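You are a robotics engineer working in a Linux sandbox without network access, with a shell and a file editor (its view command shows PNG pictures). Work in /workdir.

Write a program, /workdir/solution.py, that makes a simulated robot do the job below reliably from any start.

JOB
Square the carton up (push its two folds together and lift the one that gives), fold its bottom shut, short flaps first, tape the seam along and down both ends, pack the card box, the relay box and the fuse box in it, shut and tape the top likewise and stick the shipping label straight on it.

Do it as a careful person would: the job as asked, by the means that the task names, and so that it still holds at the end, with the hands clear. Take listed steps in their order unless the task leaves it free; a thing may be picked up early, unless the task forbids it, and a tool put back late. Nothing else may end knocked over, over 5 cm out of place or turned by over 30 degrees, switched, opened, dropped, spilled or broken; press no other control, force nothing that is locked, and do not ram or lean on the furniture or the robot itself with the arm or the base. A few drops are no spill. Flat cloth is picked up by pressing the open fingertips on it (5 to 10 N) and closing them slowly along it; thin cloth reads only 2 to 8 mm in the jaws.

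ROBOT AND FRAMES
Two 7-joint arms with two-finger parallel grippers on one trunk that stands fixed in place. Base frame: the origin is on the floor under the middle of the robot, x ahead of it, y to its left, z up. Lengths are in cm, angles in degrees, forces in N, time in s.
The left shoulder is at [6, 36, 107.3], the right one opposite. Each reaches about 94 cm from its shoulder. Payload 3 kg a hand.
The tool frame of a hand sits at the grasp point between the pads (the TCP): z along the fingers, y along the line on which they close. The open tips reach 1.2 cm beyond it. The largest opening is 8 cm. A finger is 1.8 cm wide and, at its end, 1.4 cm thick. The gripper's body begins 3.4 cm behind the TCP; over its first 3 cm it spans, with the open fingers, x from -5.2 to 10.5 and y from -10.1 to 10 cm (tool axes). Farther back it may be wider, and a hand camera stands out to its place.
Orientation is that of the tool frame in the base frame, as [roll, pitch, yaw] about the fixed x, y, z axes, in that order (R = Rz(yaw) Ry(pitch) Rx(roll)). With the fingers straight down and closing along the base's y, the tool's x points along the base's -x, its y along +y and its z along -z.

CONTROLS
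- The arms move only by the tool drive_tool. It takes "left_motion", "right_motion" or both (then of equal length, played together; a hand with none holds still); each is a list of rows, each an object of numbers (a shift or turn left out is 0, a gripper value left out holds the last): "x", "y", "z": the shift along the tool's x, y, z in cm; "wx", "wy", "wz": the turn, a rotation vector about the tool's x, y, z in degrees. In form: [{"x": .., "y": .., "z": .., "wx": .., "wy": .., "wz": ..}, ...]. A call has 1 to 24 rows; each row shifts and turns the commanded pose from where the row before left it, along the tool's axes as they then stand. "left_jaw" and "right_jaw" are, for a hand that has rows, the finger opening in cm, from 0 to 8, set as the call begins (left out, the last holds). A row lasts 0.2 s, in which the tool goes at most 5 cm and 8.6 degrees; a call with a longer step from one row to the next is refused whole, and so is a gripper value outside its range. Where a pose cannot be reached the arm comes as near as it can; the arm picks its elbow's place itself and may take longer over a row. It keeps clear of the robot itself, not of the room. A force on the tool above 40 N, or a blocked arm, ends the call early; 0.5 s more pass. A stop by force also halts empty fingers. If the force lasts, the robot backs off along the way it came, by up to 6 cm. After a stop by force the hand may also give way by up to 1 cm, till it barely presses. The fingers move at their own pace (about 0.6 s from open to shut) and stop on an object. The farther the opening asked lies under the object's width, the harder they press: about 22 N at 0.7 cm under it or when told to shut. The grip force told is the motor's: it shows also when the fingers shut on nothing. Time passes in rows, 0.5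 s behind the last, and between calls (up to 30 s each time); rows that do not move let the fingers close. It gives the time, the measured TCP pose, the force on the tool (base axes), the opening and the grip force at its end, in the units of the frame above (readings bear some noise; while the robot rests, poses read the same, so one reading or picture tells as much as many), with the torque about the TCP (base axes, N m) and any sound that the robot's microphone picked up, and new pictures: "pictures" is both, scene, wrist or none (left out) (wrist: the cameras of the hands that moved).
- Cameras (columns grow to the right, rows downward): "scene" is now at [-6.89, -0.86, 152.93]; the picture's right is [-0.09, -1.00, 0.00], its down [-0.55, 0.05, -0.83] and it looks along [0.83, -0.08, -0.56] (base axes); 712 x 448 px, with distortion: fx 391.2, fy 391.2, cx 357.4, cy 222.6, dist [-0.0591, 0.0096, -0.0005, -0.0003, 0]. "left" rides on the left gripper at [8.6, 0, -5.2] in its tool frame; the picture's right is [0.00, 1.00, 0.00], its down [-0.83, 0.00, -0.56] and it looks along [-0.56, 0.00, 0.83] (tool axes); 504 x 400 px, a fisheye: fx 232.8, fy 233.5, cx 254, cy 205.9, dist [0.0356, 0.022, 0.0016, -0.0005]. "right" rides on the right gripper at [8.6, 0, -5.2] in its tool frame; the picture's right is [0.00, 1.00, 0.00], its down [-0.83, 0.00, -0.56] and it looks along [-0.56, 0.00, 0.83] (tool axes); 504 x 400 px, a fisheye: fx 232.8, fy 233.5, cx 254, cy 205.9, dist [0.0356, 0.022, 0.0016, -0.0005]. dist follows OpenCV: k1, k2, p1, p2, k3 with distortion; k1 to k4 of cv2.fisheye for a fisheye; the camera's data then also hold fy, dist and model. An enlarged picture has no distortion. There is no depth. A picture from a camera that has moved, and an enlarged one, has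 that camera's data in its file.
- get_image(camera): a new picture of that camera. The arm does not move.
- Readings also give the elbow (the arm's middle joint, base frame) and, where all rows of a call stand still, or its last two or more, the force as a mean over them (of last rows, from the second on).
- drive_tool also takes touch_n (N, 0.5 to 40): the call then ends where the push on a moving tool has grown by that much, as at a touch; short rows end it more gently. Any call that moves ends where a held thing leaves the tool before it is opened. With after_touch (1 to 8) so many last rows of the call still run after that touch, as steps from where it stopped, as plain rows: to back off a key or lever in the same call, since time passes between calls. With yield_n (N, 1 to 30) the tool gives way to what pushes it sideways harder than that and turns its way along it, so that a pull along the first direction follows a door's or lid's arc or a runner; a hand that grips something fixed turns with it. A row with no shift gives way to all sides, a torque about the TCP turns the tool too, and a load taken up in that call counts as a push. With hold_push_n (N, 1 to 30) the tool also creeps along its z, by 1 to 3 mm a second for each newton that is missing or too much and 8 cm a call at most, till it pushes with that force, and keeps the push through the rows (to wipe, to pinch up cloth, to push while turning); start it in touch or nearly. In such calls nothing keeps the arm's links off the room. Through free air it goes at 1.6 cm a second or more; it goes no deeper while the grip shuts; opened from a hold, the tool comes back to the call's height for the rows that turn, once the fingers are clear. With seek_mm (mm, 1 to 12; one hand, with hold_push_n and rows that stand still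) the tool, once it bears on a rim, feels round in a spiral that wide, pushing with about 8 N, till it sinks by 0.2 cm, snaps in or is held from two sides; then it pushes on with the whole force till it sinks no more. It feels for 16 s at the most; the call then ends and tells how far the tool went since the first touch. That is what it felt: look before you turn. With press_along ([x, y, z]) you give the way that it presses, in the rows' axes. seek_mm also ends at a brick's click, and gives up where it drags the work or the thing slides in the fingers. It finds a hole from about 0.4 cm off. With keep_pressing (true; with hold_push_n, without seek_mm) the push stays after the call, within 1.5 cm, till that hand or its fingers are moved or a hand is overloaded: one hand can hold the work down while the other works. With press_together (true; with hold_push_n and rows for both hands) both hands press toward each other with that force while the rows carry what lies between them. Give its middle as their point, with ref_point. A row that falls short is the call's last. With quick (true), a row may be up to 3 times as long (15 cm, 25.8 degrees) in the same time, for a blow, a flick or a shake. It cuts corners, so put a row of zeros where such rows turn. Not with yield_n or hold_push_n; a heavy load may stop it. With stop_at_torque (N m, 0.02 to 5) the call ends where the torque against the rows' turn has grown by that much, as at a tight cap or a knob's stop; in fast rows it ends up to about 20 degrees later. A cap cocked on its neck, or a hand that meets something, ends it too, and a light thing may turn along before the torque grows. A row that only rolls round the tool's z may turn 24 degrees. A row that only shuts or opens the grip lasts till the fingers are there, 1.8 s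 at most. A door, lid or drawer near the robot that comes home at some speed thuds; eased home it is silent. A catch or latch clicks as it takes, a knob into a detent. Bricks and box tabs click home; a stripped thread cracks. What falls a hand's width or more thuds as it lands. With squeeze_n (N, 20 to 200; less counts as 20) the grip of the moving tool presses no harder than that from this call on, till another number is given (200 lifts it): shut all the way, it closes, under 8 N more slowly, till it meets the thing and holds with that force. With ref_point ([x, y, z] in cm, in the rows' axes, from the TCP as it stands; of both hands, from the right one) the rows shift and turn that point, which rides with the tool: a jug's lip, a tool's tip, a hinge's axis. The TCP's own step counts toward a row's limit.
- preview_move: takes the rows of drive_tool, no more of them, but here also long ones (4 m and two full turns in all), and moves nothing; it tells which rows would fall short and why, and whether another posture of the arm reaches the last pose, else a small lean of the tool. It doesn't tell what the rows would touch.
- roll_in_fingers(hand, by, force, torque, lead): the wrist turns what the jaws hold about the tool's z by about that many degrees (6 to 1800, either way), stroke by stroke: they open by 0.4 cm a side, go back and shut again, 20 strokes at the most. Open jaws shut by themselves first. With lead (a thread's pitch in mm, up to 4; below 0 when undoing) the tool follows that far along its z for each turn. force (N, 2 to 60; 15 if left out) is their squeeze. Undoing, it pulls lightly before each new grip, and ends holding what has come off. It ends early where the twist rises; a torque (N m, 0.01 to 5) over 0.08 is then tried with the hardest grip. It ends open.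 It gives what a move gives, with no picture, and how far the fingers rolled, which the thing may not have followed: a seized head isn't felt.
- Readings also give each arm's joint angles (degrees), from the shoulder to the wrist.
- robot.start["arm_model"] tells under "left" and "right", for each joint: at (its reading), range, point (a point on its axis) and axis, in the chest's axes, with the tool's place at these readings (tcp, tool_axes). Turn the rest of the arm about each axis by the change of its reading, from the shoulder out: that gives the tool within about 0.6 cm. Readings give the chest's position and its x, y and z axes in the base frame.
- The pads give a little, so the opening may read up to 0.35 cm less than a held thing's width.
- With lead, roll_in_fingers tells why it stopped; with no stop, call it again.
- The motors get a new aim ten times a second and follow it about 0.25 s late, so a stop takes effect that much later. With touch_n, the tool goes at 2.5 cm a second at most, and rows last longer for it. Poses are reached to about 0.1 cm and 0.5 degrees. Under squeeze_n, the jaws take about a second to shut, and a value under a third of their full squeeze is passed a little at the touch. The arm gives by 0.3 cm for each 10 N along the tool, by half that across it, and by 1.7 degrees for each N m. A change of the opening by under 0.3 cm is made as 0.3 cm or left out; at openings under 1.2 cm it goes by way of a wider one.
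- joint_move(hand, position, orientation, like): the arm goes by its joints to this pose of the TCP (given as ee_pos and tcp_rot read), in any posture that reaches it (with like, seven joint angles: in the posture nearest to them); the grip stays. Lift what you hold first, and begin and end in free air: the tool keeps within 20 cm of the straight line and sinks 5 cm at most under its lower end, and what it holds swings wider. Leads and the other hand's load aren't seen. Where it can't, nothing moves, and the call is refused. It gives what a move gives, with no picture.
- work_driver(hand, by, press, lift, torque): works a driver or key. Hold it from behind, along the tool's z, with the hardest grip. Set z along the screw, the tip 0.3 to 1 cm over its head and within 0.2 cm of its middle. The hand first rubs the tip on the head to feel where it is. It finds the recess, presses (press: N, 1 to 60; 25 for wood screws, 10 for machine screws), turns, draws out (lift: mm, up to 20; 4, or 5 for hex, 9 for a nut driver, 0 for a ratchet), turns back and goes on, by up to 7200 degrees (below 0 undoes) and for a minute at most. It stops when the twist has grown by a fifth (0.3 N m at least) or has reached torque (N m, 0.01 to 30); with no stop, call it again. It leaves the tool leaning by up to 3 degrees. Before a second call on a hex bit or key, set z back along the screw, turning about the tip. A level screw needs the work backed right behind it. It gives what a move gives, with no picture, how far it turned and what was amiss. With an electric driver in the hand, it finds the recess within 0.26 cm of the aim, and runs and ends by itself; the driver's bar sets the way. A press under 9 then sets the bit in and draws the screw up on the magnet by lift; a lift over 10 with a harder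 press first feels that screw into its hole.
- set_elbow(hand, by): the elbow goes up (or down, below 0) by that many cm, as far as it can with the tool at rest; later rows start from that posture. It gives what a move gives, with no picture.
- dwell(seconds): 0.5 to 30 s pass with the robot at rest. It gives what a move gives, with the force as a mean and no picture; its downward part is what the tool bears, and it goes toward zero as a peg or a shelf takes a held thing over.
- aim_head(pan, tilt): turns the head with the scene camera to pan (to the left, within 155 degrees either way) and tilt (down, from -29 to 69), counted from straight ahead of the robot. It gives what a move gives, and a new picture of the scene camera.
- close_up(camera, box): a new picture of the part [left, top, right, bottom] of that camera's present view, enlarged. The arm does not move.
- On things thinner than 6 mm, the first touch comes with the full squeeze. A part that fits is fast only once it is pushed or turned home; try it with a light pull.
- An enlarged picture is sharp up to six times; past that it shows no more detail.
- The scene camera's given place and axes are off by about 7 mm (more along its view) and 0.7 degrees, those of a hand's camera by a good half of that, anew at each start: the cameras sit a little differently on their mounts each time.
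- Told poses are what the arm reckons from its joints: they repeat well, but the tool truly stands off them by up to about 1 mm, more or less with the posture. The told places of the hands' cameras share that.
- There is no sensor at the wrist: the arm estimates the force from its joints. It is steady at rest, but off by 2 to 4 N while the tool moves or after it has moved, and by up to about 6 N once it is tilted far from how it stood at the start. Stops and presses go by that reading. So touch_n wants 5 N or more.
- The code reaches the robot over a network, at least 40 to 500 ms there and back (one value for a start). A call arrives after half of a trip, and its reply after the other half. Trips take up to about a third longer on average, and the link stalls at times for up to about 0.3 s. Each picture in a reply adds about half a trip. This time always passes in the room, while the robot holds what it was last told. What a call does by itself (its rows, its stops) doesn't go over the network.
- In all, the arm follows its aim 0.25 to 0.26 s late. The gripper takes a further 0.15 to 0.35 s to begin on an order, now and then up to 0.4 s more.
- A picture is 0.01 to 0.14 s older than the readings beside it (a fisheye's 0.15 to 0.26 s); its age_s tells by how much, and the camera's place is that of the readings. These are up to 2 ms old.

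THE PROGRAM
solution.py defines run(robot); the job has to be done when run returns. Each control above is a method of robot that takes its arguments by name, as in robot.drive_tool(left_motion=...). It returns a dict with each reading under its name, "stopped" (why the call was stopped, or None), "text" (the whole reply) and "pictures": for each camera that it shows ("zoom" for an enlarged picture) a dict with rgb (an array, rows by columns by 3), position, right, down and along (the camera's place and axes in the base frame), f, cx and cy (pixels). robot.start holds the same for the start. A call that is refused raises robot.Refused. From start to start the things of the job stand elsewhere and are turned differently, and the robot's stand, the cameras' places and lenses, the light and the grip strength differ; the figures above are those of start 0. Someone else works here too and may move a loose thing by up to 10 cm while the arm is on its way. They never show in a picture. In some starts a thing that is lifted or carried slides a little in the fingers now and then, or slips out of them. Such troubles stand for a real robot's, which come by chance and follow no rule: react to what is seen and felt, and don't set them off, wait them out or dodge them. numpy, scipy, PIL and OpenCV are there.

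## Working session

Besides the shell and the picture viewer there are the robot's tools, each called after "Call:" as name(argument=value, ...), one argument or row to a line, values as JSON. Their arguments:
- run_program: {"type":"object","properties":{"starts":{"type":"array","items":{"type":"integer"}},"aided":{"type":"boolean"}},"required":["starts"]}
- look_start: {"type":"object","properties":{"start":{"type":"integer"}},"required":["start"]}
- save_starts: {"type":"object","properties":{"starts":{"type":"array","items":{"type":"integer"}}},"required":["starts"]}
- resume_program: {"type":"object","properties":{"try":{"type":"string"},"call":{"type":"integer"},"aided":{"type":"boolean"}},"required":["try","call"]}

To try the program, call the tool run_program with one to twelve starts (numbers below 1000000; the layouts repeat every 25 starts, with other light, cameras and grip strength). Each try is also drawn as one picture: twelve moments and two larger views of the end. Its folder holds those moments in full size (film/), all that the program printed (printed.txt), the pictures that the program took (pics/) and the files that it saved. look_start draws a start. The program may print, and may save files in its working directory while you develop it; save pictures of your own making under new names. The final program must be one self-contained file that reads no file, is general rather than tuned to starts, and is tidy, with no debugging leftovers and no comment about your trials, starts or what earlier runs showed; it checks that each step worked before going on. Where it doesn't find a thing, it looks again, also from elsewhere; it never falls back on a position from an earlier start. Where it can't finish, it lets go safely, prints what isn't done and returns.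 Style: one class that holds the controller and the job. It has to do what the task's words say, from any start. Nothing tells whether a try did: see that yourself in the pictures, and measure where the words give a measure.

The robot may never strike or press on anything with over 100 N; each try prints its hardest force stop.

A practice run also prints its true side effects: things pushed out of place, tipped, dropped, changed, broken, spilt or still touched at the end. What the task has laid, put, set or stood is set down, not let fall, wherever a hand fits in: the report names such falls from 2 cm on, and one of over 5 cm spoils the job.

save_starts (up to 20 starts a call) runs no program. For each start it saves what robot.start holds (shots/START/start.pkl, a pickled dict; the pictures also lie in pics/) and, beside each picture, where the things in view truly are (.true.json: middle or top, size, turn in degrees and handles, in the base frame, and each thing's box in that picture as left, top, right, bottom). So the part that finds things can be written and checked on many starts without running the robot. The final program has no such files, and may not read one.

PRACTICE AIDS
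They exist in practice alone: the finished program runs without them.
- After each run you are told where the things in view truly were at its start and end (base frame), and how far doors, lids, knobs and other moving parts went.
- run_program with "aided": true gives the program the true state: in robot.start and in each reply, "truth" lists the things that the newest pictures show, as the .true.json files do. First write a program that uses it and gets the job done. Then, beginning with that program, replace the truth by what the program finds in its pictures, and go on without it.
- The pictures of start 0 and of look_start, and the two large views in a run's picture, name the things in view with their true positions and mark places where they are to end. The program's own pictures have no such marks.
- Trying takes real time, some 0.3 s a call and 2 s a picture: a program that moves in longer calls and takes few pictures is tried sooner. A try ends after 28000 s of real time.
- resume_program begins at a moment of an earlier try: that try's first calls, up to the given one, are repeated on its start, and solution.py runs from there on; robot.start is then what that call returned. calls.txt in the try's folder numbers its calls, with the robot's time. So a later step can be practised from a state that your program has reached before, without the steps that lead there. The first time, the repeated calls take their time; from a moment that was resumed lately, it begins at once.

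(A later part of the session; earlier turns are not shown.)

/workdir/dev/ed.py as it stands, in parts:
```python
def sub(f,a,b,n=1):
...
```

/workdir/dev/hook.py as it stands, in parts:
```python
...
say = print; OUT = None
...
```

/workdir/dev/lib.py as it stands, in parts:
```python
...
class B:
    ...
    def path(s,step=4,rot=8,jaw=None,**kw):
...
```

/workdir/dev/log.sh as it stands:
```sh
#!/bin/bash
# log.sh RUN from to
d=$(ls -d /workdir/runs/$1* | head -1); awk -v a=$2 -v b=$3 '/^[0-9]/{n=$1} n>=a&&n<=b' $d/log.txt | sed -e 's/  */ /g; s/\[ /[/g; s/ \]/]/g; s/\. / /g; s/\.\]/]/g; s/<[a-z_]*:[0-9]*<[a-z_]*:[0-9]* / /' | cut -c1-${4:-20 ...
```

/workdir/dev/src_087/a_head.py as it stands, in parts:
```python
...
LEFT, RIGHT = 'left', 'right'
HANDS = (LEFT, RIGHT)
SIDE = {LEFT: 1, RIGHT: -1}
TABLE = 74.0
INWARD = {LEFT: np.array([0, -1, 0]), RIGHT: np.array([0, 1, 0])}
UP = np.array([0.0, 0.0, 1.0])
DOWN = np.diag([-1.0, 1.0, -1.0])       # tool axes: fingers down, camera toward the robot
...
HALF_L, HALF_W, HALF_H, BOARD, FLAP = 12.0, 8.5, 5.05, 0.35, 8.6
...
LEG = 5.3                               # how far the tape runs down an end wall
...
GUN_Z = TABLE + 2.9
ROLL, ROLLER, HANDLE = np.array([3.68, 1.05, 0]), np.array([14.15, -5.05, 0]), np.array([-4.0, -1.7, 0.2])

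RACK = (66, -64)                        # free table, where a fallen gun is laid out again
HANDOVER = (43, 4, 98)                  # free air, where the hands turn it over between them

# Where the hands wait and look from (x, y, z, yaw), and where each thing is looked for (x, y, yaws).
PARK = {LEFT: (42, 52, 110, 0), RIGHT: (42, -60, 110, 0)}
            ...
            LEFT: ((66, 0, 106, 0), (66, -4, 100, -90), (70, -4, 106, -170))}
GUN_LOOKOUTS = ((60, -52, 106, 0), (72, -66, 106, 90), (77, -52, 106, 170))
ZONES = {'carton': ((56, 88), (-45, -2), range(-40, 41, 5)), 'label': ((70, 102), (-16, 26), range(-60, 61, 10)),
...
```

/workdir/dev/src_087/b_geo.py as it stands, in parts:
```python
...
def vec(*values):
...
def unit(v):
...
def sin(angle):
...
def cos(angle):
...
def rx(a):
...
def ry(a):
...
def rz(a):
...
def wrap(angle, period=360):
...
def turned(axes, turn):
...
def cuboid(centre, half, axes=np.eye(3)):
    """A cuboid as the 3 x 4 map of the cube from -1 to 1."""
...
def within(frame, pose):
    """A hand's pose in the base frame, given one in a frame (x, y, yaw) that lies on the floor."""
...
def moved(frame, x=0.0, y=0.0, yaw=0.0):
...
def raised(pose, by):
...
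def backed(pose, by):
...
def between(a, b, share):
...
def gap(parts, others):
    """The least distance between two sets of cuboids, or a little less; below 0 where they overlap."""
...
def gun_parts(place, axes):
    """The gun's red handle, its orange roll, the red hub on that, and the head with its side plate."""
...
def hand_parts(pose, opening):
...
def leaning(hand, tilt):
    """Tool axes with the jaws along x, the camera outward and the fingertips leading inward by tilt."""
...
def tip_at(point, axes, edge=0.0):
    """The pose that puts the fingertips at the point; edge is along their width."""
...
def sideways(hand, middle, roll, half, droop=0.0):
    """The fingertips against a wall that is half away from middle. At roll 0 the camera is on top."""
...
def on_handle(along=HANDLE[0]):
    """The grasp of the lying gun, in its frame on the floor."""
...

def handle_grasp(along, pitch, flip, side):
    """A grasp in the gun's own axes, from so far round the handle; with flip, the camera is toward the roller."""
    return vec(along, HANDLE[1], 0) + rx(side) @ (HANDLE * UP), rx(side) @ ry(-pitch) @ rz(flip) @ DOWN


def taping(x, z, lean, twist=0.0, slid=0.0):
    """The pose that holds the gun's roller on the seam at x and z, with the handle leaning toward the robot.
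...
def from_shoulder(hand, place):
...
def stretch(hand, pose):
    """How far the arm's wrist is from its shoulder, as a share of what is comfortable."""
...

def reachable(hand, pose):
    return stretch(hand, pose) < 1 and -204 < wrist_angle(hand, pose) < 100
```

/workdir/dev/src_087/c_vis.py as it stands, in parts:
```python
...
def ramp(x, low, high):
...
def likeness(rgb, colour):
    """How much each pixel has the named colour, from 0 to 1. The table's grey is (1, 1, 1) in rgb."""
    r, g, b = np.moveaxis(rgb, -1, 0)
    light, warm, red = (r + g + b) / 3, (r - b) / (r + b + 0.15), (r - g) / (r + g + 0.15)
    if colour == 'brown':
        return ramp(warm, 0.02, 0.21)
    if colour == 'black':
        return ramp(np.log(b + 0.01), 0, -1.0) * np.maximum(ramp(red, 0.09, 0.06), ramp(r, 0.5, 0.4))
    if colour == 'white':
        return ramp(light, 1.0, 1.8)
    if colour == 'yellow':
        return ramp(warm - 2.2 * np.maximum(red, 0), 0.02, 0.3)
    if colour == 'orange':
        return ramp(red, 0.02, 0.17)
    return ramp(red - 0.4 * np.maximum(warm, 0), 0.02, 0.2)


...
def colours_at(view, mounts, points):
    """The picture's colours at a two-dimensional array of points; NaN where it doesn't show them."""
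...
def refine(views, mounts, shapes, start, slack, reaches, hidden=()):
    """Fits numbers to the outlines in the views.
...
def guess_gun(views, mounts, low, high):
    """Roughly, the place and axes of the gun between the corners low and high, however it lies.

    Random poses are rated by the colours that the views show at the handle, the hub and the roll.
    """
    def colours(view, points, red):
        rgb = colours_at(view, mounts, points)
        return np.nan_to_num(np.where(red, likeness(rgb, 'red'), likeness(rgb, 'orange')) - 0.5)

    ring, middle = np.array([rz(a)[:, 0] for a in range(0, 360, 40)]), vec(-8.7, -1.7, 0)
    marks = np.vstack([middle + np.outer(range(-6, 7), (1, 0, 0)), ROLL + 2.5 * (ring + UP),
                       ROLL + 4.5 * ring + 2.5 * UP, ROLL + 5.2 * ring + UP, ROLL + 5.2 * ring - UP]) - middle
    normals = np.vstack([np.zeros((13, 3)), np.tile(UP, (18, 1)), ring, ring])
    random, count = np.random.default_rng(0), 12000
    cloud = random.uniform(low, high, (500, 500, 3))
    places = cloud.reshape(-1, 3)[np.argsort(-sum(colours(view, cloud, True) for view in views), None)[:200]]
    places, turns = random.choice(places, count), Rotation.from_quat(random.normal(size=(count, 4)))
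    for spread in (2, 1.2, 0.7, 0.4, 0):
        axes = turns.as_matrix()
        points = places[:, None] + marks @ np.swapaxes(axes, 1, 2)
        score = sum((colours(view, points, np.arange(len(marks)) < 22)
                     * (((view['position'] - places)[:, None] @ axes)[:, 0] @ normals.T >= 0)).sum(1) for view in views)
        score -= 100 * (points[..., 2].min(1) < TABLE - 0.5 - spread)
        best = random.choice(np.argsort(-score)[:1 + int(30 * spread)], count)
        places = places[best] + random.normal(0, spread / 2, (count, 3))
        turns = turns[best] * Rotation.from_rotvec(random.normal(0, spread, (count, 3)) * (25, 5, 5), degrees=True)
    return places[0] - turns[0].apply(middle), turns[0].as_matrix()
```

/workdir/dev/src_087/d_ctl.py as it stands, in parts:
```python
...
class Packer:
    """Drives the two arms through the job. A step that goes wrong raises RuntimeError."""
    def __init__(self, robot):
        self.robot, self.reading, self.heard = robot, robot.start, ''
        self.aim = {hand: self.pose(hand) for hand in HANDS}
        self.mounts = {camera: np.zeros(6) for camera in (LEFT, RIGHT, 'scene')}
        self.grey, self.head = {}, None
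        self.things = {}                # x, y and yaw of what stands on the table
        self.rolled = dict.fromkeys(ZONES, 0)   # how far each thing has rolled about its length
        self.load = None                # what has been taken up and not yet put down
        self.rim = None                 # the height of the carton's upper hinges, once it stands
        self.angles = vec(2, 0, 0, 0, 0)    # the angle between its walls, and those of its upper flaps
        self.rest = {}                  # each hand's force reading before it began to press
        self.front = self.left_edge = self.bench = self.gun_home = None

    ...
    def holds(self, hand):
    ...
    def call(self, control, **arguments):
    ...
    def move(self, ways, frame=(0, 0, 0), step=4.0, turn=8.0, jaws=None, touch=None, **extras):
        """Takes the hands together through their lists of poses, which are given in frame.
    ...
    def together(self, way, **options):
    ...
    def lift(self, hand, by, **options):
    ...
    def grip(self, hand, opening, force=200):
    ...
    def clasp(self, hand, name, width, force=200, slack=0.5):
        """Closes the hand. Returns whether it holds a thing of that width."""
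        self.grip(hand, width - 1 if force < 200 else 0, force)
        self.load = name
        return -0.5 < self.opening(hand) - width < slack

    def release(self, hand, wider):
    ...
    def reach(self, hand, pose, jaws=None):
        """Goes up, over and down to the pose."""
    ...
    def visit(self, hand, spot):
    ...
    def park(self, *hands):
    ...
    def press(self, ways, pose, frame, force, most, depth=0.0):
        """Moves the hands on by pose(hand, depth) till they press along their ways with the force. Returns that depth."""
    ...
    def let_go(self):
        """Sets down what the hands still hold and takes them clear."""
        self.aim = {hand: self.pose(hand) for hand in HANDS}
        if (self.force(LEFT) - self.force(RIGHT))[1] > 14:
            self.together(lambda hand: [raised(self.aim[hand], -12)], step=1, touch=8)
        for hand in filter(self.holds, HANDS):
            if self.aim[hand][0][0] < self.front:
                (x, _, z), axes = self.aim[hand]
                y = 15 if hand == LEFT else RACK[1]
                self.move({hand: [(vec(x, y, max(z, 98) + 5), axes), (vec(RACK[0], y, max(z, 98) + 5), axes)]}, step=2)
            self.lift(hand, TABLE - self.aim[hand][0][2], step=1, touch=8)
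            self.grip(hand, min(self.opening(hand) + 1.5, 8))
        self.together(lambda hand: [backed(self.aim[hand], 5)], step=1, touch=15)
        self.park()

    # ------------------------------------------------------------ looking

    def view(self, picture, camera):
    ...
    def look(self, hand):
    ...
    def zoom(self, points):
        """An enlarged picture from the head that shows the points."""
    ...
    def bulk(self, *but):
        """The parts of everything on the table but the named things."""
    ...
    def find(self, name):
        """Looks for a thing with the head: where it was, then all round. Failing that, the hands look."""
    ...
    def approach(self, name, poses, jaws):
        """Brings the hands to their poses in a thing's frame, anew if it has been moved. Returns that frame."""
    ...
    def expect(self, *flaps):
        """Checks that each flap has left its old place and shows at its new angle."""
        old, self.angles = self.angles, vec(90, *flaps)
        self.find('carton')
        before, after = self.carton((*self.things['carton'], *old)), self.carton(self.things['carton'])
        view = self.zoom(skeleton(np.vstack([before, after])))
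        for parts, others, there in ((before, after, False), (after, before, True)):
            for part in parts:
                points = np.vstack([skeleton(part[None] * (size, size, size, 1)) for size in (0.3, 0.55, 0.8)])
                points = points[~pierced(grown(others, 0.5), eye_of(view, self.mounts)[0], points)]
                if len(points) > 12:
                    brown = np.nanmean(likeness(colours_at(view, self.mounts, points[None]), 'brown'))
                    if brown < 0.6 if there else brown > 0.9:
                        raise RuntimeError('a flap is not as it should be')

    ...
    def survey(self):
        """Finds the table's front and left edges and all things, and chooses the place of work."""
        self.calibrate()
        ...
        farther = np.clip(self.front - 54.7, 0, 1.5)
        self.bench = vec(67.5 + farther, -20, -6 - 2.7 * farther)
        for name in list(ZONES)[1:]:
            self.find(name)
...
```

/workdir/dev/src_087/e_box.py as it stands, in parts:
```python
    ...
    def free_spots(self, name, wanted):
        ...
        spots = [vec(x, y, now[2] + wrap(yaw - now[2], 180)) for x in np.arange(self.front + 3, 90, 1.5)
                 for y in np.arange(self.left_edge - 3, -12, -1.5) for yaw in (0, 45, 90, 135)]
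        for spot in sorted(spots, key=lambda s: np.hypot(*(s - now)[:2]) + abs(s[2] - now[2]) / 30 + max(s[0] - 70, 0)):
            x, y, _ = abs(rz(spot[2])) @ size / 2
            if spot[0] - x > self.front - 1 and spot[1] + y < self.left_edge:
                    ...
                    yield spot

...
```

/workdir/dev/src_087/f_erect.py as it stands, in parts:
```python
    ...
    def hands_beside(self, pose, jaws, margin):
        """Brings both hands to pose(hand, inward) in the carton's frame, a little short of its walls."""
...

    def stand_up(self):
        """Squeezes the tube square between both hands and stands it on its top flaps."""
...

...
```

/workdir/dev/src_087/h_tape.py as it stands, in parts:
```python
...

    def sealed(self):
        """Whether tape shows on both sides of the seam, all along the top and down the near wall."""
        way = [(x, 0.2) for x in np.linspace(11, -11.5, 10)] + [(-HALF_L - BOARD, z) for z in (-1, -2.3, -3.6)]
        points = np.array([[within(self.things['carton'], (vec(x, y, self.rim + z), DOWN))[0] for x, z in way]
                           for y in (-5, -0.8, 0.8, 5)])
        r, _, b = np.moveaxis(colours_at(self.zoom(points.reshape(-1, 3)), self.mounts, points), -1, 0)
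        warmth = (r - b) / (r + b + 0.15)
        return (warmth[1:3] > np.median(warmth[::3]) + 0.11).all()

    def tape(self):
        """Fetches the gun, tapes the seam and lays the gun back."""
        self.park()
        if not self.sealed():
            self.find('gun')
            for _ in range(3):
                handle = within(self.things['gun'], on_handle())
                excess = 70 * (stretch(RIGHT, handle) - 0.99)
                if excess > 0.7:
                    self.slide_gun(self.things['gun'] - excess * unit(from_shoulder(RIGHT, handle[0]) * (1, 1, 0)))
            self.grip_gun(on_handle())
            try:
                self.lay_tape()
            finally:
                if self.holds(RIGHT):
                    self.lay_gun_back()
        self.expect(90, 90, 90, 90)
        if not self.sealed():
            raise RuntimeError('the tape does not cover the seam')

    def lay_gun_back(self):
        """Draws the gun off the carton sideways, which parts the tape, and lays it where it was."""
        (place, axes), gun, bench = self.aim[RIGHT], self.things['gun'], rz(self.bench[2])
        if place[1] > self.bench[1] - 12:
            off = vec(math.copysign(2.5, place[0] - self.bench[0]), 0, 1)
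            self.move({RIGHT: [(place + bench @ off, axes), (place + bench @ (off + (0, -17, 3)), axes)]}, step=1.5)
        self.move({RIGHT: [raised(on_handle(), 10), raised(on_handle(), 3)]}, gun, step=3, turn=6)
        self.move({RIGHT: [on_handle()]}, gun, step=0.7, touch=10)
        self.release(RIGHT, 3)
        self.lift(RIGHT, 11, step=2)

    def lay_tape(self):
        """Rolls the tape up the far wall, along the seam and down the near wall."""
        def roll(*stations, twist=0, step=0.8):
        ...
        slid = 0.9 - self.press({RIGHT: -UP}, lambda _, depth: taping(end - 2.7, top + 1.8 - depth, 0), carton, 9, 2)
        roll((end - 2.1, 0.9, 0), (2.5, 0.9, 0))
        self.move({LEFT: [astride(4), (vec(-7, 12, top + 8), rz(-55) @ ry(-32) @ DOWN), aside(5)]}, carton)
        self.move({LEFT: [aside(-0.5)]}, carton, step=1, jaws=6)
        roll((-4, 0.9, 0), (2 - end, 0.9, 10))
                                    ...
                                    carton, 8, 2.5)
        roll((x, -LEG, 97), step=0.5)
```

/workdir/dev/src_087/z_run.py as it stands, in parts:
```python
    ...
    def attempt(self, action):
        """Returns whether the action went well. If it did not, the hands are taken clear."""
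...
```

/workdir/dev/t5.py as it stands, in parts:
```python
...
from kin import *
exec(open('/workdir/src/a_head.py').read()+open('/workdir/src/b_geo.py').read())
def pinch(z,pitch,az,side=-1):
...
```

View /workdir/pics/s.png

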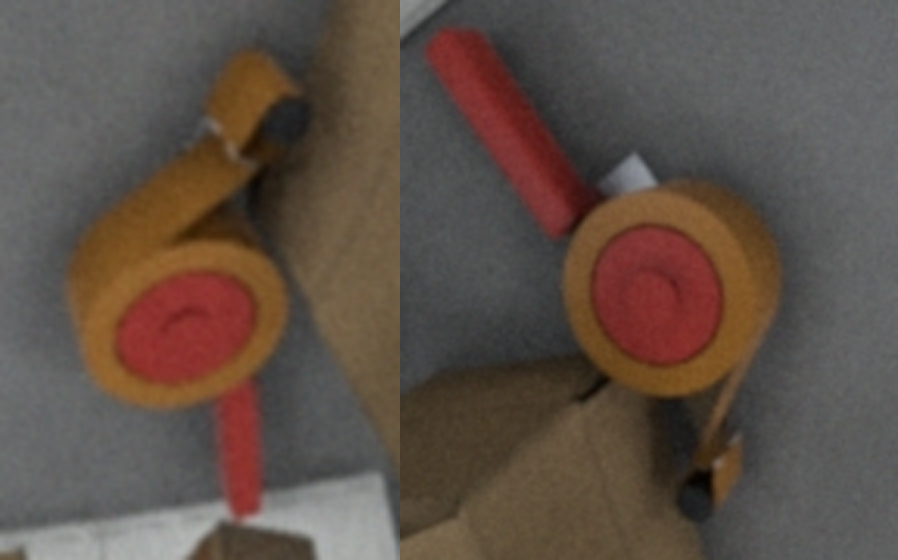

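```bash
cd /workdir; cat > src/h_gun.py <<'E'

    # ------------------------------------------------------------ handling the gun

    def close_on_gun(self, grasp, side=0):
        """Goes the last bit to a grasp of the handle and closes the hand."""
        if not (self.move({RIGHT: [grasp]}, step=1, touch=10) and self.clasp(RIGHT, 'gun', 2.2 + 0.8 * abs(sin(side)))):
            self.grip(RIGHT, 6)
            raise RuntimeError('the gun is not in the hand')

    def leave_gun(self):
        self.release(RIGHT, 3)
        self.move({RIGHT: [backed(self.aim[RIGHT], 11)]}, step=2)

    def grip_gun(self, grasp):
        gun = self.approach('gun', {RIGHT: (grasp[0] + (-4, 0, 11), grasp[1])}, 5)
        self.move({RIGHT: [raised(grasp, 4)]}, gun, step=2)
        self.close_on_gun(within(gun, grasp))

    def slide_gun(self, goal):
        self.grip_gun(on_handle(-10))
        self.move({RIGHT: [on_handle(-10)]}, goal, step=0.7, turn=3)
        self.things['gun'] = goal
        self.leave_gun()

    def slide_gun_home(self):
        self.find('gun')
        if (abs(self.things['gun'] - self.gun_home) > (1.5, 1.5, 10)).any():
            self.slide_gun(self.gun_home)
            self.find('gun')

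    def spot_gun(self):
        """The place and axes of the gun, however it lies."""
        def shapes(trial):
            return list(zip(gun_parts(place + trial[:3], turned(axes, trial[3:])), ('red', 'orange')))

        low, high = vec(self.front - 3, -88, TABLE), vec(100, -10, TABLE + 26)
        self.find('carton')
        views = [self.zoom(list(itertools.product(*zip(low, high))))]
        for spots in GUN_LOOKOUTS:
            views += [self.visit(RIGHT, spot) or self.look(RIGHT) for spot in spots]
            place, axes = guess_gun(views, self.mounts, low, high)
            hidden = np.vstack([self.bulk('gun'), gun_parts(place, axes)[3][1:]])
            fit, share = refine(views, self.mounts, shapes, np.zeros(6), (1, 1, 1, 15, 8, 8), (2, 1.2, 0.6, 0.3), hidden)
            if share > 0.6:
                return place + fit[:3], turned(axes, fit[3:])
        raise RuntimeError('the gun is not to be seen')

    def plan_gun_grasp(self, place, axes):
        """The numbers of the handiest grasp of the gun as it lies, or None."""
        def cost(option):
            along, _, flip, _ = option
            return 100 * handle_grasp(place, axes, *option)[1][2, 2] + abs(along + 8) + flip / 20

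        others = np.vstack([self.bulk('gun'), [cuboid((80, -30, TABLE - 2), (40, 70, 2))]])
        for option in sorted(itertools.product((-4, -6, -8, -11, -14), (19, 0, -19), (0, 180), (0, 90, 180, -90)), key=cost):
            way = [backed(handle_grasp(place, axes, *option), by) for by in (0, 5, 10)]
            if (way[0][1][2, 2] < -0.55 and all(reachable(RIGHT, pose, 1.02) for pose in way)
                    and min(gap(hand_parts(pose, 5), others) for pose in way) > 0.3
                    and gap(hand_parts(way[0], 5), np.vstack(gun_parts(place, axes))) > 0.05):
                return option
        return None

    def drag_gun(self, place, axes, option):
        """Drags the gun to the rack and turns its handle toward the robot. If it stands on its edge, it is laid over."""
        def on_rack(yaw, z, roll):
            return handle_grasp(vec(*self.rack[:2], z), rz(yaw) @ rx(-roll), *option)

        grasp, (*_, flip, side) = handle_grasp(place, axes, *option), option
        self.reach(RIGHT, backed(grasp, 10), 5)
        self.close_on_gun(grasp, side)
        yaw, z = wrap(math.degrees(math.atan2(axes[1, 0], axes[0, 0])) + flip - 50) + 50 - flip, place[2] + 1.5
        way = [raised(grasp, 1.5), handle_grasp(vec(*self.rack[:2], z), axes, *option)]
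        self.move({RIGHT: way + [on_rack(turn, z, side) for turn in np.linspace(yaw, self.rack[2], 6)]}, step=1.5, turn=5)
        self.move({RIGHT: [on_rack(self.rack[2], GUN_Z, side * 0.45 if side % 180 else side)]}, step=1, turn=4, touch=8)
        self.leave_gun()

    def flip_gun(self, place, axes):
        """Lifts the upturned gun by the handle's end till it hangs from the fingers, turns it round and lays it down."""
        grasp, length = handle_grasp(place, axes, -13.5, 0, 0, 180), 29
        self.reach(RIGHT, backed(grasp, 10), 5)
        self.close_on_gun(grasp)
        self.move({RIGHT: [(vec(2, 0, TABLE + length + 2), rz(yaw) @ DOWN) for yaw in (0, 90, 180)]}, self.rack, 2, 6)
        arc = [(vec(15 - length * sin(a), 0, TABLE + length * cos(a)), ry(-45) @ rz(180) @ DOWN) for a in range(0, 85, 12)]
        self.move({RIGHT: arc}, self.rack, 1.5, 5)
        self.leave_gun()

    def retrieve_gun(self):
        """Lays the fallen gun out again, one move at a time."""
        for _ in range(7):
            place, axes = self.spot_gun()
            clear = axes[0, 0] > 0.8 and place[0] > self.front + 10 and place[1] < -53
            if clear and axes[2, 2] > 0.97:
                self.things['gun'] = vec(*place[:2], math.degrees(math.asin(axes[1, 0])))
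                return
            option = self.plan_gun_grasp(place, axes)
            if clear and axes[2, 2] < -0.9:
                self.flip_gun(place, axes)
            elif option:
                self.drag_gun(place, axes, option)
            elif self.things['carton'][1] < self.bench[1] + 6:
                self.slide_carton(self.bench + (-3, 9, 0))
            else:
                break
        raise RuntimeError('the gun cannot be laid out again')
E
python3 - <<'E'
import sys; sys.path.insert(0,'dev')
from ed import sub
sub('src/a_head.py','''RACK = (66, -64)                        # free table, where a fallen gun is laid out again
HANDOVER = (43, 4, 98)                  # free air, where the hands turn it over between them

''','')
sub('src/a_head.py','GUN_LOOKOUTS = ((60, -52, 106, 0), (72, -66, 106, 90), (77, -52, 106, 170))','GUN_LOOKOUTS = (((60, -52, 106, 0), (72, -54, 106, 90), (77, -48, 106, 170)), ((72, -30, 106, 30), (78, -24, 106, 130)))')
sub('src/b_geo.py','''def handle_grasp(along, pitch, flip, side):
    """A grasp in the gun's own axes, from so far round the handle; with flip, the camera is toward the roller."""
    return vec(along, HANDLE[1], 0) + rx(side) @ (HANDLE * UP), rx(side) @ ry(-pitch) @ rz(flip) @ DOWN
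''','''def handle_grasp(place, axes, along, pitch, flip, side):
    """A grasp of the gun however it lies, from side degrees round the handle. flip turns the camera toward the roller."""
    point = vec(along, HANDLE[1], 0) + rx(side) @ (HANDLE * UP)
    return place + axes @ point, axes @ rx(side) @ ry(-pitch) @ rz(flip) @ DOWN
''')
sub('src/b_geo.py','''def reachable(hand, pose):
    return stretch(hand, pose) < 1 and''','''def reachable(hand, pose, most=1.0):
    return stretch(hand, pose) < most and''')
sub('src/c_vis.py','''        rgb = colours_at(view, mounts, points)
        return np.nan_to_num(np.where(red, likeness(rgb, 'red'), likeness(rgb, 'orange')) - 0.5)
''','''        rgb = colours_at(view, mounts, points)
        right = np.where(red, likeness(rgb, 'red'), likeness(rgb, 'deep orange') - likeness(rgb, 'red'))
        return np.nan_to_num(np.maximum(right, 0.4 * likeness(rgb, 'brown')) - 0.5)
''')
sub('src/c_vis.py','''    return ramp(red - 0.4''','''    if colour == 'deep orange':
        return ramp(red + warm, 0.35, 0.48)
    return ramp(red - 0.4''')
sub('src/c_vis.py','''    Random poses are rated by the colours that the views show at the handle, the hub and the roll.
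''','''    Random poses are rated by the colours that the views show at the handle, the hub and the roll.
    Brown counts little against a pose, since the carton may hide a part.
''')
sub('src/c_vis.py','''        score -= 100 * (points[..., 2].min(1) < TABLE - 0.5 - spread)
''','''        height = points[..., 2].min(1) - TABLE
        score -= 100 * (height < -0.5 - spread) + 6 * (height > 1.5 + spread)
''')
sub('src/d_ctl.py','''        self.load = None                # what has been taken up and not yet put down
''','''        self.load = self.source = None  # what has been taken up and not yet put down, and the pose it was taken in
''')
sub('src/d_ctl.py','self.front = self.left_edge = self.bench = self.gun_home = None','''self.bench = self.rack = None   # where the carton is worked on, and where a fallen gun is laid out
        self.front = self.left_edge = self.gun_home = None''')
sub('src/d_ctl.py','''        self.load = name
''','''        self.load, self.source = name, self.aim[hand]
''')
sub('src/d_ctl.py','''        for hand in filter(self.holds, HANDS):
            if self.aim[hand][0][0] < self.front:
                (x, _, z), axes = self.aim[hand]
                y = 15 if hand == LEFT else RACK[1]
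                self.move({hand: [(vec(x, y, max(z, 98) + 5), axes), (vec(RACK[0], y, max(z, 98) + 5), axes)]}, step=2)
            self.lift(hand, TABLE - self.aim[hand][0][2], step=1, touch=8)
''','''        for hand in filter(self.holds, HANDS if self.load else ()):
            self.reach(hand, raised(self.source, 5))
            self.move({hand: [self.source]}, step=1, touch=8)
''')
sub('src/d_ctl.py','"""Sets down what the hands still hold and takes them clear."""','"""Puts back what the hands still hold and takes them clear."""')
sub('src/d_ctl.py','''        self.bench = vec(67.5 + farther, -20, -6 - 2.7 * farther)
''','''        self.bench, self.rack = vec(67.5 + farther, -20, -6 - 2.7 * farther), vec(self.front + 14, -60, -15)
''')
sub('src/f_erect.py','''    def stand_up(self):''','''    def slide_carton(self, goal):
        """Clamps the half shut carton under its rim, above whatever lies beside it, and slides it to the goal."""
        def held(hand, inward):
            return tip_at(vec(0, SIDE[hand] * (HALF_W + BOARD - inward), self.rim - 2), leaning(hand, 10), -0.9)

        carton = self.hands_beside(held, 7, 1.5)
        inward = self.press(INWARD, held, carton, 12, 2.5)
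        way = np.linspace(carton, goal, 6)
        self.together(lambda hand: [within(station, held(hand, inward)) for station in way], step=1, turn=3)
        self.things['carton'] = goal
        self.together(lambda hand: [held(hand, -2), raised(held(hand, -4), 14)], frame=goal, step=1.5)
        self.find('carton')

    def stand_up(self):''')
sub('src/h_tape.py','''        self.park()
        if not self.sealed():
            self.find('gun')
''','''        self.find('carton')
        if not self.sealed():
            if (abs(self.things['carton'] - self.bench) > (1, 2.5, 4.5)).any():
                self.slide_carton(self.bench)
            self.find('gun')
''')
sub('src/h_tape.py','''        """Draws the gun off the carton sideways, which parts the tape, and lays it where it was."""
        (place, axes), gun, bench = self.aim[RIGHT], self.things['gun'], rz(self.bench[2])
        if place[1] > self.bench[1] - 12:
            off = vec(math.copysign(2.5, place[0] - self.bench[0]), 0, 1)
            self.move({RIGHT: [(place + bench @ off, axes), (place + bench @ (off + (0, -17, 3)), axes)]}, step=1.5)
''','''        """Lays the gun where it was. If it is still at the carton, it is first drawn off sideways."""
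        (place, axes), gun, bench = self.aim[RIGHT], self.things['gun'], rz(self.bench[2])
        if place[1] > self.bench[1] - 8:
            off = vec(math.copysign(2.5, place[0] - self.bench[0]), 0, 1)
            self.move({RIGHT: [(place + bench @ off, axes), (place + bench @ (off + (0, -17, -1)), axes)]}, step=1.5)
''')
sub('src/h_tape.py','''        self.release(RIGHT, 3)
        self.lift(RIGHT, 11, step=2)
''','''        self.leave_gun()
''')
sub('src/h_tape.py','''        roll((x, -LEG, 97), step=0.5)
''','''        roll((x, -LEG, 97), step=0.5)
        # A pull to the side parts the tape.
        away = [within(moved(carton, 0, y), taping(x + on, z, 97, 0, slid))
                for y, on, z in ((0, -2, top - LEG), (-14, -2, TABLE + 8), (-20, 8, TABLE + 8))]
        self.move({RIGHT: away}, step=1.8)
''')
E
python3 dev/build.py dev >/dev/null; for s in 15 14; do grep -v "^   search" runs/088_start$s/dev.txt | grep -B9 -A3 "flap is not" | cut -c1-170; done; grep -B12 -A4 "passed its limit" runs/088_start14/dev.txt | cut -c1-170
```

```text
   flap True 29 1.00
== 5 fold the long bottom flaps: call 186 t 348 real 22 bw=90 fb=47 lb=89 bb=47 rb=87 lw=90 rw=90 lt=0 ft=1 bt=0 rt=-0
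   fit gun s [ 75.6 -65.6   9.8] 0.97 err [-0.1 -0.  -0.2]
   fit gun r [ 75.7 -65.6   9.7] 1.00 err [ 0.   0.  -0.3]
   fit carton l [ 67.4 -20.2  -5.7  91.6  48.2  90.2  46.4  90. ] 0.91 err [ 0.2 -0.1  0.3]
   fit carton s [ 67.8 -20.7  -2.3  90.3  90.8  90.6  90.4  90. ] 0.88 err [ 0.  -0.1 -0.3]
   flap False 27 0.00
   flap False 27 0.90
   raised #237 [('traced', 1668), ('tape', 1292), ('expect', 845)]
Trouble: a flap is not as it should be
   at trouble bw=90 fb=90 lb=90 bb=90 rb=90 lw=90 rw=90 lt=0 ft=1 bt=2 rt=-0
   fit carton s [ 67.8 -20.7  -2.3  90.3  91.1  90.6  90.4  90. ] 0.89 err [ 0.  -0.1 -0.3]
== 6 tape the bottom: call 245 t 459 real 152 bw=90 fb=90 lb=90 bb=90 rb=90 lw=90 rw=90 lt=0 ft=1 bt=2 rt=-0
Trouble: the right hand fell short
   at trouble bw=90 bb=90 fb=90 lb=90 rb=90 lw=90 rw=90 bt=2 ft=2 lt=0 rt=-0
  #238 lift:622<let_go:707 stopped in row 21 (right hand): the force on the tool changed by as much as was asked; the commanded pose now 
  #240 let_go:709<let_go:1615 stopped in row 5 (right hand): the force on the tool changed by as much as was asked; the commanded pose now l
  #243 swing:650<reach:665 stopped (right hand): the held thing left the tool; the commanded pose is now the measured one
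The hands are not clear: stopped (right hand): the held thing left the tool; the commanded pose is now the measured one
   fit carton s [ 67.5 -20.1  -4.6  90.1  87.   90.   86.6  90. ] 0.74 err [-0.1 -0.1 -0.6]
   flap False 29 1.00
   raised #247 [('traced', 1668), ('tape', 1292), ('expect', 845)]
Trouble: a flap is not as it should be
   at trouble bw=90 bb=90 fb=90 lb=90 rb=90 lw=90 rw=90 bt=2 ft=2 lt=0 rt=-0
   fit spot_gun s+r+r+r [-0.  -0.4  0.  -0.4 -0.5 -1.7] 0.04 
Trouble: the gun is not to be seen
   fit fuse box r [65.6 21.2 45.3] 1.00 err [0.  0.1 0.3]
   slid #459 relay box [-1.1 -0.8  4.4] ['traced1668', 'pack_boxes1424', 'pack1399']
   slid #459 fuse box [ 1.2  0.7 -4.4] ['traced1668', 'pack_boxes1424', 'pack1399']
   slid #460 relay box [-0.8 -0.5  3.2] ['traced1668', 'pack_boxes1424', 'pack1400']
   slid #460 fuse box [ 0.8  0.6 -3.2] ['traced1668', 'pack_boxes1424', 'pack1400']
   fit carton s [ 68.5 -21.4  -1.1  90.  -44.5   1.2 -67.2   0. ] 0.86 err [-0.1 -0.1 -0.1]
== 9 pack the boxes: call 466 t 911 real 292 bw=90 bb=90 fb=90 lb=90 rb=90 lw=90 rw=90 bt=-45 ft=-69 lt=-1 rt=0
   fit carton r+l [ 68.6 -21.3  -1.2  90.4 -45.6  -0.5 -45.1  -0.9] 0.86 err [-0.1 -0.  -0.2]
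   fit carton s [ 69.  -21.4  -1.1  89.9 -44.7  65.5 -45.1  65. ] 0.69 err [-0.2  0.  -0.1]
   flap False 202 0.12
== 10 fold the short top flaps: call 488 t 947 real 31 bw=90 bb=90 fb=90 lb=90 rb=90 lw=90 rw=90 bt=-45 ft=-69 lt=57 rt=64
   fit carton r+l [ 69.1 -21.5  -1.   89.4 -46.1  66.3 -44.5  66.2] 0.84 err [-0.1 -0.1  0. ]
  #499 fold_top_long_flaps:1456<traced:1668 stopped in row 13 (left hand): the force on the tool passed its limit at 47 N (the readings are from after the
   raised #499 [('traced', 1668), ('fold_top_long_flaps', 1456), ('move', 613)]
Trouble: stopped in row 13 (left hand): the force on the tool passed its limit at 47 N (the readings are from after the stop); the commanded pose is now the measured one
   at trouble bw=90 bb=90 fb=90 lb=90 rb=90 lw=90 rw=90 bt=-46 ft=-48 lt=96 rt=96
   fit carton r+l [ 69.4 -23.5  -0.9  89.8 -47.2  66.3 -49.1  66.2] 0.98 err [ 0.  -0.1  0.1]
   fit carton r+l [ 69.4 -23.5  -0.7  89.6 -47.1  66.4 -48.7  66.2] 0.98 err [ 0.  -0.1  0.3]
   fit carton s [ 69.3 -23.4  -0.9  90.2  41.9  90.6  40.   90. ] 0.94 err [-0.  -0.   0.1]
```

```bash
cd /workdir; grep -A26 "#377 pack" runs/088_start14/dev.txt | cut -c1-120 | tail -22; dev/log.sh 088_start14 382 420 130 | grep -v " j " | head -40
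```

```text
   fit relay box s [ 67.4  -0.6 146.7] 1.00 err [-0.  -0.1 -0.3]
   search [99.8 -9.2 60. ] 0.36
   fit relay box s [100.  -10.2  50.4] 0.33 err [32.6 -9.7 83.4]
   search [ 67.4  -0.4 150. ] 0.45
   fit relay box s [ 67.4  -0.6 146.7] 1.00 err [-0.  -0.1 -0.3]
   search [ 67.4  -0.4 150. ] 0.45
   fit relay box s [ 67.4  -0.6 146.7] 1.00 err [-0.  -0.1 -0.3]
REFUSED joint_move it found no way there; nothing moved
   fit relay box l [ 67.4  -0.7 146.4] 1.00 err [-0.  -0.2 -0.6]
  #391 carry:973<shift:990 stopped in row 2 (left hand): the force on the tool changed by as much as was asked; the comm
   fit relay box l [ 64.    3.1 135.3] 1.00 err [ 0.  -0.1  0.3]
   fit relay box l [ 64.    3.  134.7] 0.78 err [ 0.  -0.2 -0.3]
   fit relay box l [ 64.    3.1 135.6] 1.00 err [ 0.  -0.1 -0.4]
   fit relay box l [ 64.    3.1 135.5] 1.00 err [ 0.  -0.1 -0.5]
   fit relay box l [ 63.9   3.1 135. ] 1.00 err [ 0.  -0.1  0. ]
   fit relay box r [ 63.9   3.2 134.1] 0.79 err [ 0.  -0.  -0.9]
   fit fuse box l [77.6 34.6 -0.2] 1.00 err [-0.   0.  -0.2]
   fit fuse box l [65.5 21.1 45.1] 1.00 err [-0.1 -0.   0.1]
   fit fuse box r [65.6 21.2 45.3] 1.00 err [0.  0.1 0.3]
   slid #459 relay box [-1.1 -0.8  4.4] ['traced1668', 'pack_boxes1424', 'pack1399']
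   slid #459 fuse box [ 1.2  0.7 -4.4] ['traced1668', 'pack_boxes1424', 'pack1399']
   slid #460 relay box [-0.8 -0.5  3.2] ['traced1668', 'pack_boxes1424', 'pack1400']
385 d reach:670 l [64.2 1.5 82.7] F[-2 1 4] M[-0.23, -0.05, 0.12] w7.99 q[49 47 -31 113 -47 -29 -126]
388 d take:960 l [64.1 1.3 76.3] F[-3 0 4] M[-0.33, 0.17, 0.18] w7.99 q[49 56 -29 110 -37 -33 -132]
389 d grip:625 l [64.2 1.3 76.3] F[-4 0 5] M[-0.12, 0.18, 0.13] w4.72 q[50 57 -30 110 -37 -34 -132]
390 d carry:972 l [61.4 5.7 77.6] F[-1 -1 -2] M[0.07, -0.44, 0.19] w4.72 q[23 47 -4 121 -36 -33 -166]
391 d carry:973 l [61.4 5.8 76.3] F[-2 0 2] M[0.13, -0.24, 0.47] w4.72 q[20 49 -1 120 -33 -33 -170]
 > stopped in row 2 (left hand): the force on the tool changed by as much as was asked; the commanded pose now lies on the row's l
392 d grip:625 l [61.4 5.8 76.3] F[-1 -1 0] M[0.1, -0.37, 0.49] w5.83 q[20 49 -1 120 -33 -33 -170]
393 d lift:622 l [61.4 5.7 87.2] F[-1 -2 -0] M[-0.04, -0.09, 0.22] w5.83 q[13 32 5 126 -45 -23 -161]
396 d reach:664 l [61.4 5.8 101.6] F[-1 -1 -0] M[-0.14, -0.35, 0.25] w5.83 q[-41 26 64 128 -52 3 -161]
398 d reach:670 l [63.1 4 82.6] F[-0 -0 -0] M[0.1, 0.0, 0.02] w7.99 q[14 35 14 114 -10 16 -191]
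401 d take:960 l [63.1 4 76.1] F[0 -1 -0] M[0.0, 0.01, 0.17] w7.99 q[16 44 12 111 -12 11 -190]
402 d grip:625 l [63.1 4 76.2] F[0 -2 -0] M[0.16, 0.05, 0.15] w4.72 q[16 44 12 111 -12 11 -190]
403 d carry:972 l [63.1 4 77.7] F[-1 0 -2] M[-0.04, -0.11, 0.18] w4.72 q[15 42 12 112 -12 12 -190]
404 d carry:973 l [63.1 4 76.1] F[-0 -1 0] M[0.11, 0.07, 0.14] w4.72 q[16 44 12 111 -13 11 -189]
405 d grip:625 l [63.1 4 76] F[-1 -1 0] M[0.14, 0.02, 0.15] w5.83 q[16 44 12 111 -13 11 -189]
406 d lift:622 l [63.1 4 87] F[-1 -0 -0] M[-0.03, -0.07, 0.01] w5.83 q[11 30 17 116 -10 21 -191]
409 d reach:664 l [63.1 4 101.5] F[-1 -0 -2] M[0.05, -0.09, 0.15] w5.83 q[8 16 22 113 -2 38 -195]
411 d reach:670 l [63.1 4 82.7] F[-1 0 -0] M[-0.11, -0.08, 0.15] w7.99 q[12 36 16 114 -13 16 -188]
414 d take:960 l [63.1 3.9 76.2] F[-1 -1 -1] M[-0.09, 0.06, 0.13] w7.99 q[16 44 12 111 -14 11 -188]
415 d grip:625 l [63.1 3.9 76.2] F[-0 -1 -1] M[-0.15, -0.02, 0.14] w4.72 q[16 44 12 111 -14 11 -188]
416 d carry:972 l [63.1 4 77.6] F[-1 -0 -2] M[-0.05, 0.0, -0.08] w4.72 q[15 42 13 112 -14 12 -188]
417 d carry:973 l [63.1 4 76.1] F[-0 -1 2] M[-0.16, 0.05, 0.3] w4.72 q[15 44 12 111 -15 11 -188]
418 d grip:625 l [63.1 4 76] F[0 -1 -0] M[-0.22, 0.01, 0.28] w5.83 q[15 44 12 111 -15 11 -188]
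419 d lift:622 l [63.2 4 87] F[-0 -1 -0] M[0.15, -0.04, 0.04] w5.83 q[10 30 18 115 -11 21 -190]
```

```bash
cd /workdir; python3 - <<'E'
import sys; sys.path.insert(0,'dev')
from ed import sub
sub('src/e_box.py','''                 for y in np.arange(self.left_edge - 3, -12, -1.5) for yaw in (0, 45, 90, 135)]
''','''                 for y in np.arange(self.left_edge - 3, -12, -1.5) for yaw in (0, 45, 90, 135)]
        spots = [spot for spot in spots if (abs(spot - now) > (1, 1, 10)).any()]
''')
s=open('src/h_tape.py').read()
a=s.index('    def sealed(self):'); b=s.index('    def lay_gun_back')
s=s[:a]+'''    def sealed(self):
        """Whether tape shows on both sides of the seam, all along the top and down the near wall."""
        self.find('carton')
        way = [(x, 0.2) for x in np.linspace(11, -11.5, 10)] + [(-HALF_L - BOARD, z) for z in (-1, -2.3, -3.6)]
        points = np.array([[within(self.things['carton'], (vec(x, y, self.rim + z), DOWN))[0] for x, z in way]
                           for y in (-5, -0.8, 0.8, 5)])
        r, _, b = np.moveaxis(colours_at(self.zoom(points.reshape(-1, 3)), self.mounts, points), -1, 0)
        warmth = (r - b) / (r + b + 0.15)
        return (warmth[1:3] > np.median(warmth[::3]) + 0.11).all()

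    def tape(self):
        """Fetches the gun, tapes the seam and lays the gun back."""
        if self.sealed():
            return
        if (abs(self.things['carton'] - self.bench) > (1, 2.5, 4.5)).any():
            self.slide_carton(self.bench)
        self.find('gun')
        for _ in range(3):
            handle = within(self.things['gun'], on_handle())
            excess = 70 * (stretch(RIGHT, handle) - 0.99)
            if excess > 0.7:
                self.slide_gun(self.things['gun'] - excess * unit(from_shoulder(RIGHT, handle[0]) * (1, 1, 0)))
        self.grip_gun(on_handle())
        try:
            self.lay_tape()
        finally:
            if self.holds(RIGHT):
                self.lay_gun_back()
        if not self.sealed():
            raise RuntimeError('the tape does not cover the seam')

'''+s[b:]
s=s.replace('''        roll((end - 2.1, 0.9, 0), (2.5, 0.9, 0))
''','''        roll((end - 2.1, 0.9, 0), (2.5, 0.9, 0))
        self.angles = vec(90, 90, 90, 90, 90)
''')
open('src/h_tape.py','w').write(s)
E
grep "^== [45]" runs/088_start24/dev.txt | cut -c1-80; grep "^== 11" runs/088_start24/dev.txt | cut -c1-80
cat > dev/x_drop.py <<'E'
def gun_truth(self, tag):
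    self.T.clear(); self.call('get_image', camera='scene'); t = self.T.get('red tape gun', {})
    print(tag, t.get('centre'), 'yaw', t.get('yaw'), 'tilt', t.get('tilt'), 'carton', self.things['carton'].round(1))
_spot = Packer.spot_gun
def spot(self):
    p, A = _spot(self); print('  spot', p.round(1), Rotation.from_matrix(A).as_euler('xyz', degrees=True).round(0), 'option', self.plan_gun_grasp(p, A)); return p, A
Packer.spot_gun = spot
def drop(self, share, second=False):
    """drop the gun at a share of the outbound path"""
    top = self.rim + 0.2; carton = self.things['carton']
    self.find('gun'); self.grip_gun(on_handle())
    a = raised(self.aim[RIGHT], 14); b = within(moved(carton, 0, -18), taping(-3, top + 11, 0)); c = within(carton, taping(4, top + 11, 0))
    way = [a, between(a, b, min(share, 1))] + ([between(b, c, share - 1)] if share > 1 else [])
    try:
        self.move({RIGHT: way}, step=3); self.grip(RIGHT, 8); self.call('dwell', seconds=1.5)
    except RuntimeError as e: print(e)
    self.let_go(); gun_truth(self, 'dropped at %.2f:' % share)
    t0 = self.reading['clock']
    ok = self.attempt(self.retrieve) or self.attempt(self.retrieve)
    gun_truth(self, 'retrieved %s in %.0f s' % (ok, self.reading['clock'] - t0))
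    if (abs(self.things['carton'] - self.bench) > (1, 2.5, 4.5)).any():
        self.slide_carton(self.bench); print('carton back', self.things['carton'])
    return ok
def lay(self, pose_axes, xy, z):
    """set the gun down in a chosen attitude by letting it fall a little"""
    self.find('gun'); self.grip_gun(on_handle()); self.lift(RIGHT, 14)
    self.move({RIGHT: [handle_grasp(vec(*xy, z), pose_axes, -4, 19, 0, 0)]}, step=2, turn=5); self.grip(RIGHT, 8); self.call('dwell', seconds=1.5)
    self.move({RIGHT: [backed(self.aim[RIGHT], 8)]}); self.let_go(); gun_truth(self, 'laid:')
    t0 = self.reading['clock']
    ok = self.attempt(self.retrieve) or self.attempt(self.retrieve)
    gun_truth(self, 'retrieved %s in %.0f s' % (ok, self.reading['clock'] - t0)); return ok
WATCH = False
def print(*a, **k):
    global OUT
    OUT = OUT or open('dev.txt', 'w'); say(*a, file=OUT, flush=True)
    if not str(a[0]).startswith(('   fit', '   search', '   at trouble')) or 'spot_gun' in a[1:2]: say(*a)
E
(cat dev/x_drop.py; cat <<'E'
def EXP(self):
    self.rack = vec(self.front + 14, -60, -15)
    lay(self, rx(115), (72, -58), 90) and drop(self, 0.5) and drop(self, 0.75) and drop(self, 1.0)
E
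) | python3 dev/build.py exp 088_start24 173
```

```text
== 4 turn the carton lengthwise: call 157 t 272 real 20 bw=88 bb=0 rb=88 fb=0 lb
== 5 fold the long bottom flaps: call 174 t 298 real 19 bw=90 bb=46 rb=88 fb=45 
== 11 fold the long top flaps: call 414 t 786 real 44 bw=90 bb=90 rb=90 fb=90 lb
resume 088_start24 call 173
1763 lines
```

Call:
resume_program(
  try="088_start24",
  call=173,
  aided=true,
)

```text
start 24: the program ran to its end; ended at 324 s after 14 calls; force stops 0; side effects: sp gun is still touched; picture: runs/089_start24/film.png
truly, at the start (base frame, cm): card box middle [70.6, 7.2, 75.8], turned 88.0 degrees; carton inside top [70.7, -14.7, 82.8], turned -105.0 degrees; relay box middle [73.9, 23.4, 75.4], turned -90.0 degrees; fuse box middle [61.6, 9.1, 75.6], turned 106.0 degrees; shipping label middle [88.4, 10.6, 81.5], turned -101.0 degrees; carton back bottom flap middle [61.7, -29.9, 75.2], turned to 0.0 degrees (shut 90.0, open 0.0); carton right bottom flap middle [61.2, -33.4, 74.5], turned to -0.0 degrees (shut 90.0, open 0.0); carton back wall middle [70.8, -32.3, 75.2], turned to 178.0 degrees (shut 90.0, open 0.0); carton front bottom flap middle [66.0, -13.5, 74.2], turned to 0.0 degrees (shut 90.0, open 0.0); carton left bottom flap middle [67.3, -10.2, 74.9], turned to 0.0 degrees (shut 90.0, open 0.0); carton left wall middle [76.0, -12.5, 74.9], turned to 2.0 degrees (shut 90.0, open 0.0); carton back top flap middle [79.8, -34.7, 75.2], turned to 0.0 degrees (shut 90.0, open 0.0); carton front top flap middle [84.1, -18.2, 74.2], turned to 0.0 degrees (shut 90.0, open 0.0); carton left top flap middle [84.7, -14.7, 74.9], turned to 0.0 degrees (shut 90.0, open 0.0)
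truly, at the end (base frame, cm): carton middle [67.8, -11.5, 87.6], turned 175.0 degrees; card box middle [62.4, 24.1, 75.8], turned 0.0 degrees; carton inside top [67.0, -20.1, 92.1], turned 175.0 degrees; relay box middle [73.9, 23.4, 75.4], turned -90.0 degrees; fuse box middle [71.4, 10.5, 75.6], turned 90.0 degrees; shipping label middle [88.4, 10.6, 81.5], turned -101.0 degrees; red tape gun middle [73.8, -61.9, 81.5], turned 4.0 degrees; carton back wall middle [66.4, -28.8, 87.6], turned to 89.5 degrees (shut 90.0, open 0.0); carton back top flap middle [66.4, -28.8, 78.3], turned to -0.1 degrees (shut 90.0, open 0.0); carton back bottom flap middle [66.7, -25.7, 95.7], turned to 46.1 degrees (shut 90.0, open 0.0); carton left bottom flap middle [74.9, -20.9, 92.5], turned to 87.6 degrees (shut 90.0, open 0.0); carton left wall middle [79.2, -21.3, 87.6], turned to 90.5 degrees (shut 90.0, open 0.0); carton right bottom flap middle [59.2, -19.4, 92.5], turned to 88.0 degrees (shut 90.0, open 0.0); carton left top flap middle [79.2, -21.3, 78.7], turned to 0.0 degrees (shut 90.0, open 0.0); carton right wall middle [54.9, -19.1, 87.6], turned to 90.5 degrees (shut 90.0, open 0.0); carton right top flap middle [54.9, -19.1, 78.7], turned to -0.0 degrees (shut 90.0, open 0.0)
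truly, parts that move: carton back bottom flap turns from 90 (shut) to 0 (open) degrees: 0 at the start, -0.2 to 90.3 on the way, 46.1 at the end; carton right bottom flap turns from 90 (shut) to 0 (open) degrees: -0 at the start, -0 to 168.1 on the way, 88 at the end; carton back wall turns from 90 (shut) to 0 (open) degrees: 178 at the start, 46.4 to 178 on the way, 89.5 at the end; carton front bottom flap turns from 90 (shut) to 0 (open) degrees: 0 at the start, 0 to 88.7 on the way, 45.4 at the end; carton left bottom flap turns from 90 (shut) to 0 (open) degrees: 0 at the start, 0 to 166.5 on the way, 87.6 at the end; carton left wall turns from 90 (shut) to 0 (open) degrees: 2 at the start, 2 to 133.6 on the way, 90.5 at the end; carton back top flap turns from 90 (shut) to 0 (open) degrees: 0 at the start, -0.7 to 0.7 on the way, -0.1 at the end; carton front top flap turns from 90 (shut) to 0 (open) degrees: 0 at the start, -0.1 to 1.2 on the way, 0.8 at the end
  #186 lay:1752<EXP:1763 stopped in row 3 (right hand): the arm was blocked (hand on something outside); the commanded pose is now the 
FAILED exp RuntimeError('stopped in row 3 (right hand): the arm was blocked (hand on something outside); the commanded pose is now the measured one') [('<lambda>', 1688), ('EXP', 1763), ('lay', 1752), ('move', 617)]
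bw=90 bb=46 lb=88 rb=88 fb=45 lw=90 rw=90 bt=-0 lt=0 rt=-0
end at stage 5
```

```bash
cd /workdir; sed -i 's/    self.move({RIGHT: \[backed(self.aim\[RIGHT\], 8)\]}); self.let_go(); gun_truth/    self.lift(RIGHT, 12); self.park(); gun_truth/' dev/x_drop.py
(cat dev/x_drop.py; cat <<'E'
def EXP(self):
    self.rack = vec(self.front + 14, -60, -15)
    lay(self, rx(125), (72, -62), 93) and drop(self, 0.5) and drop(self, 0.75) and drop(self, 1.0)
E
) | python3 dev/build.py exp 088_start24 173
```

```text
resume 088_start24 call 173
1763 lines
```

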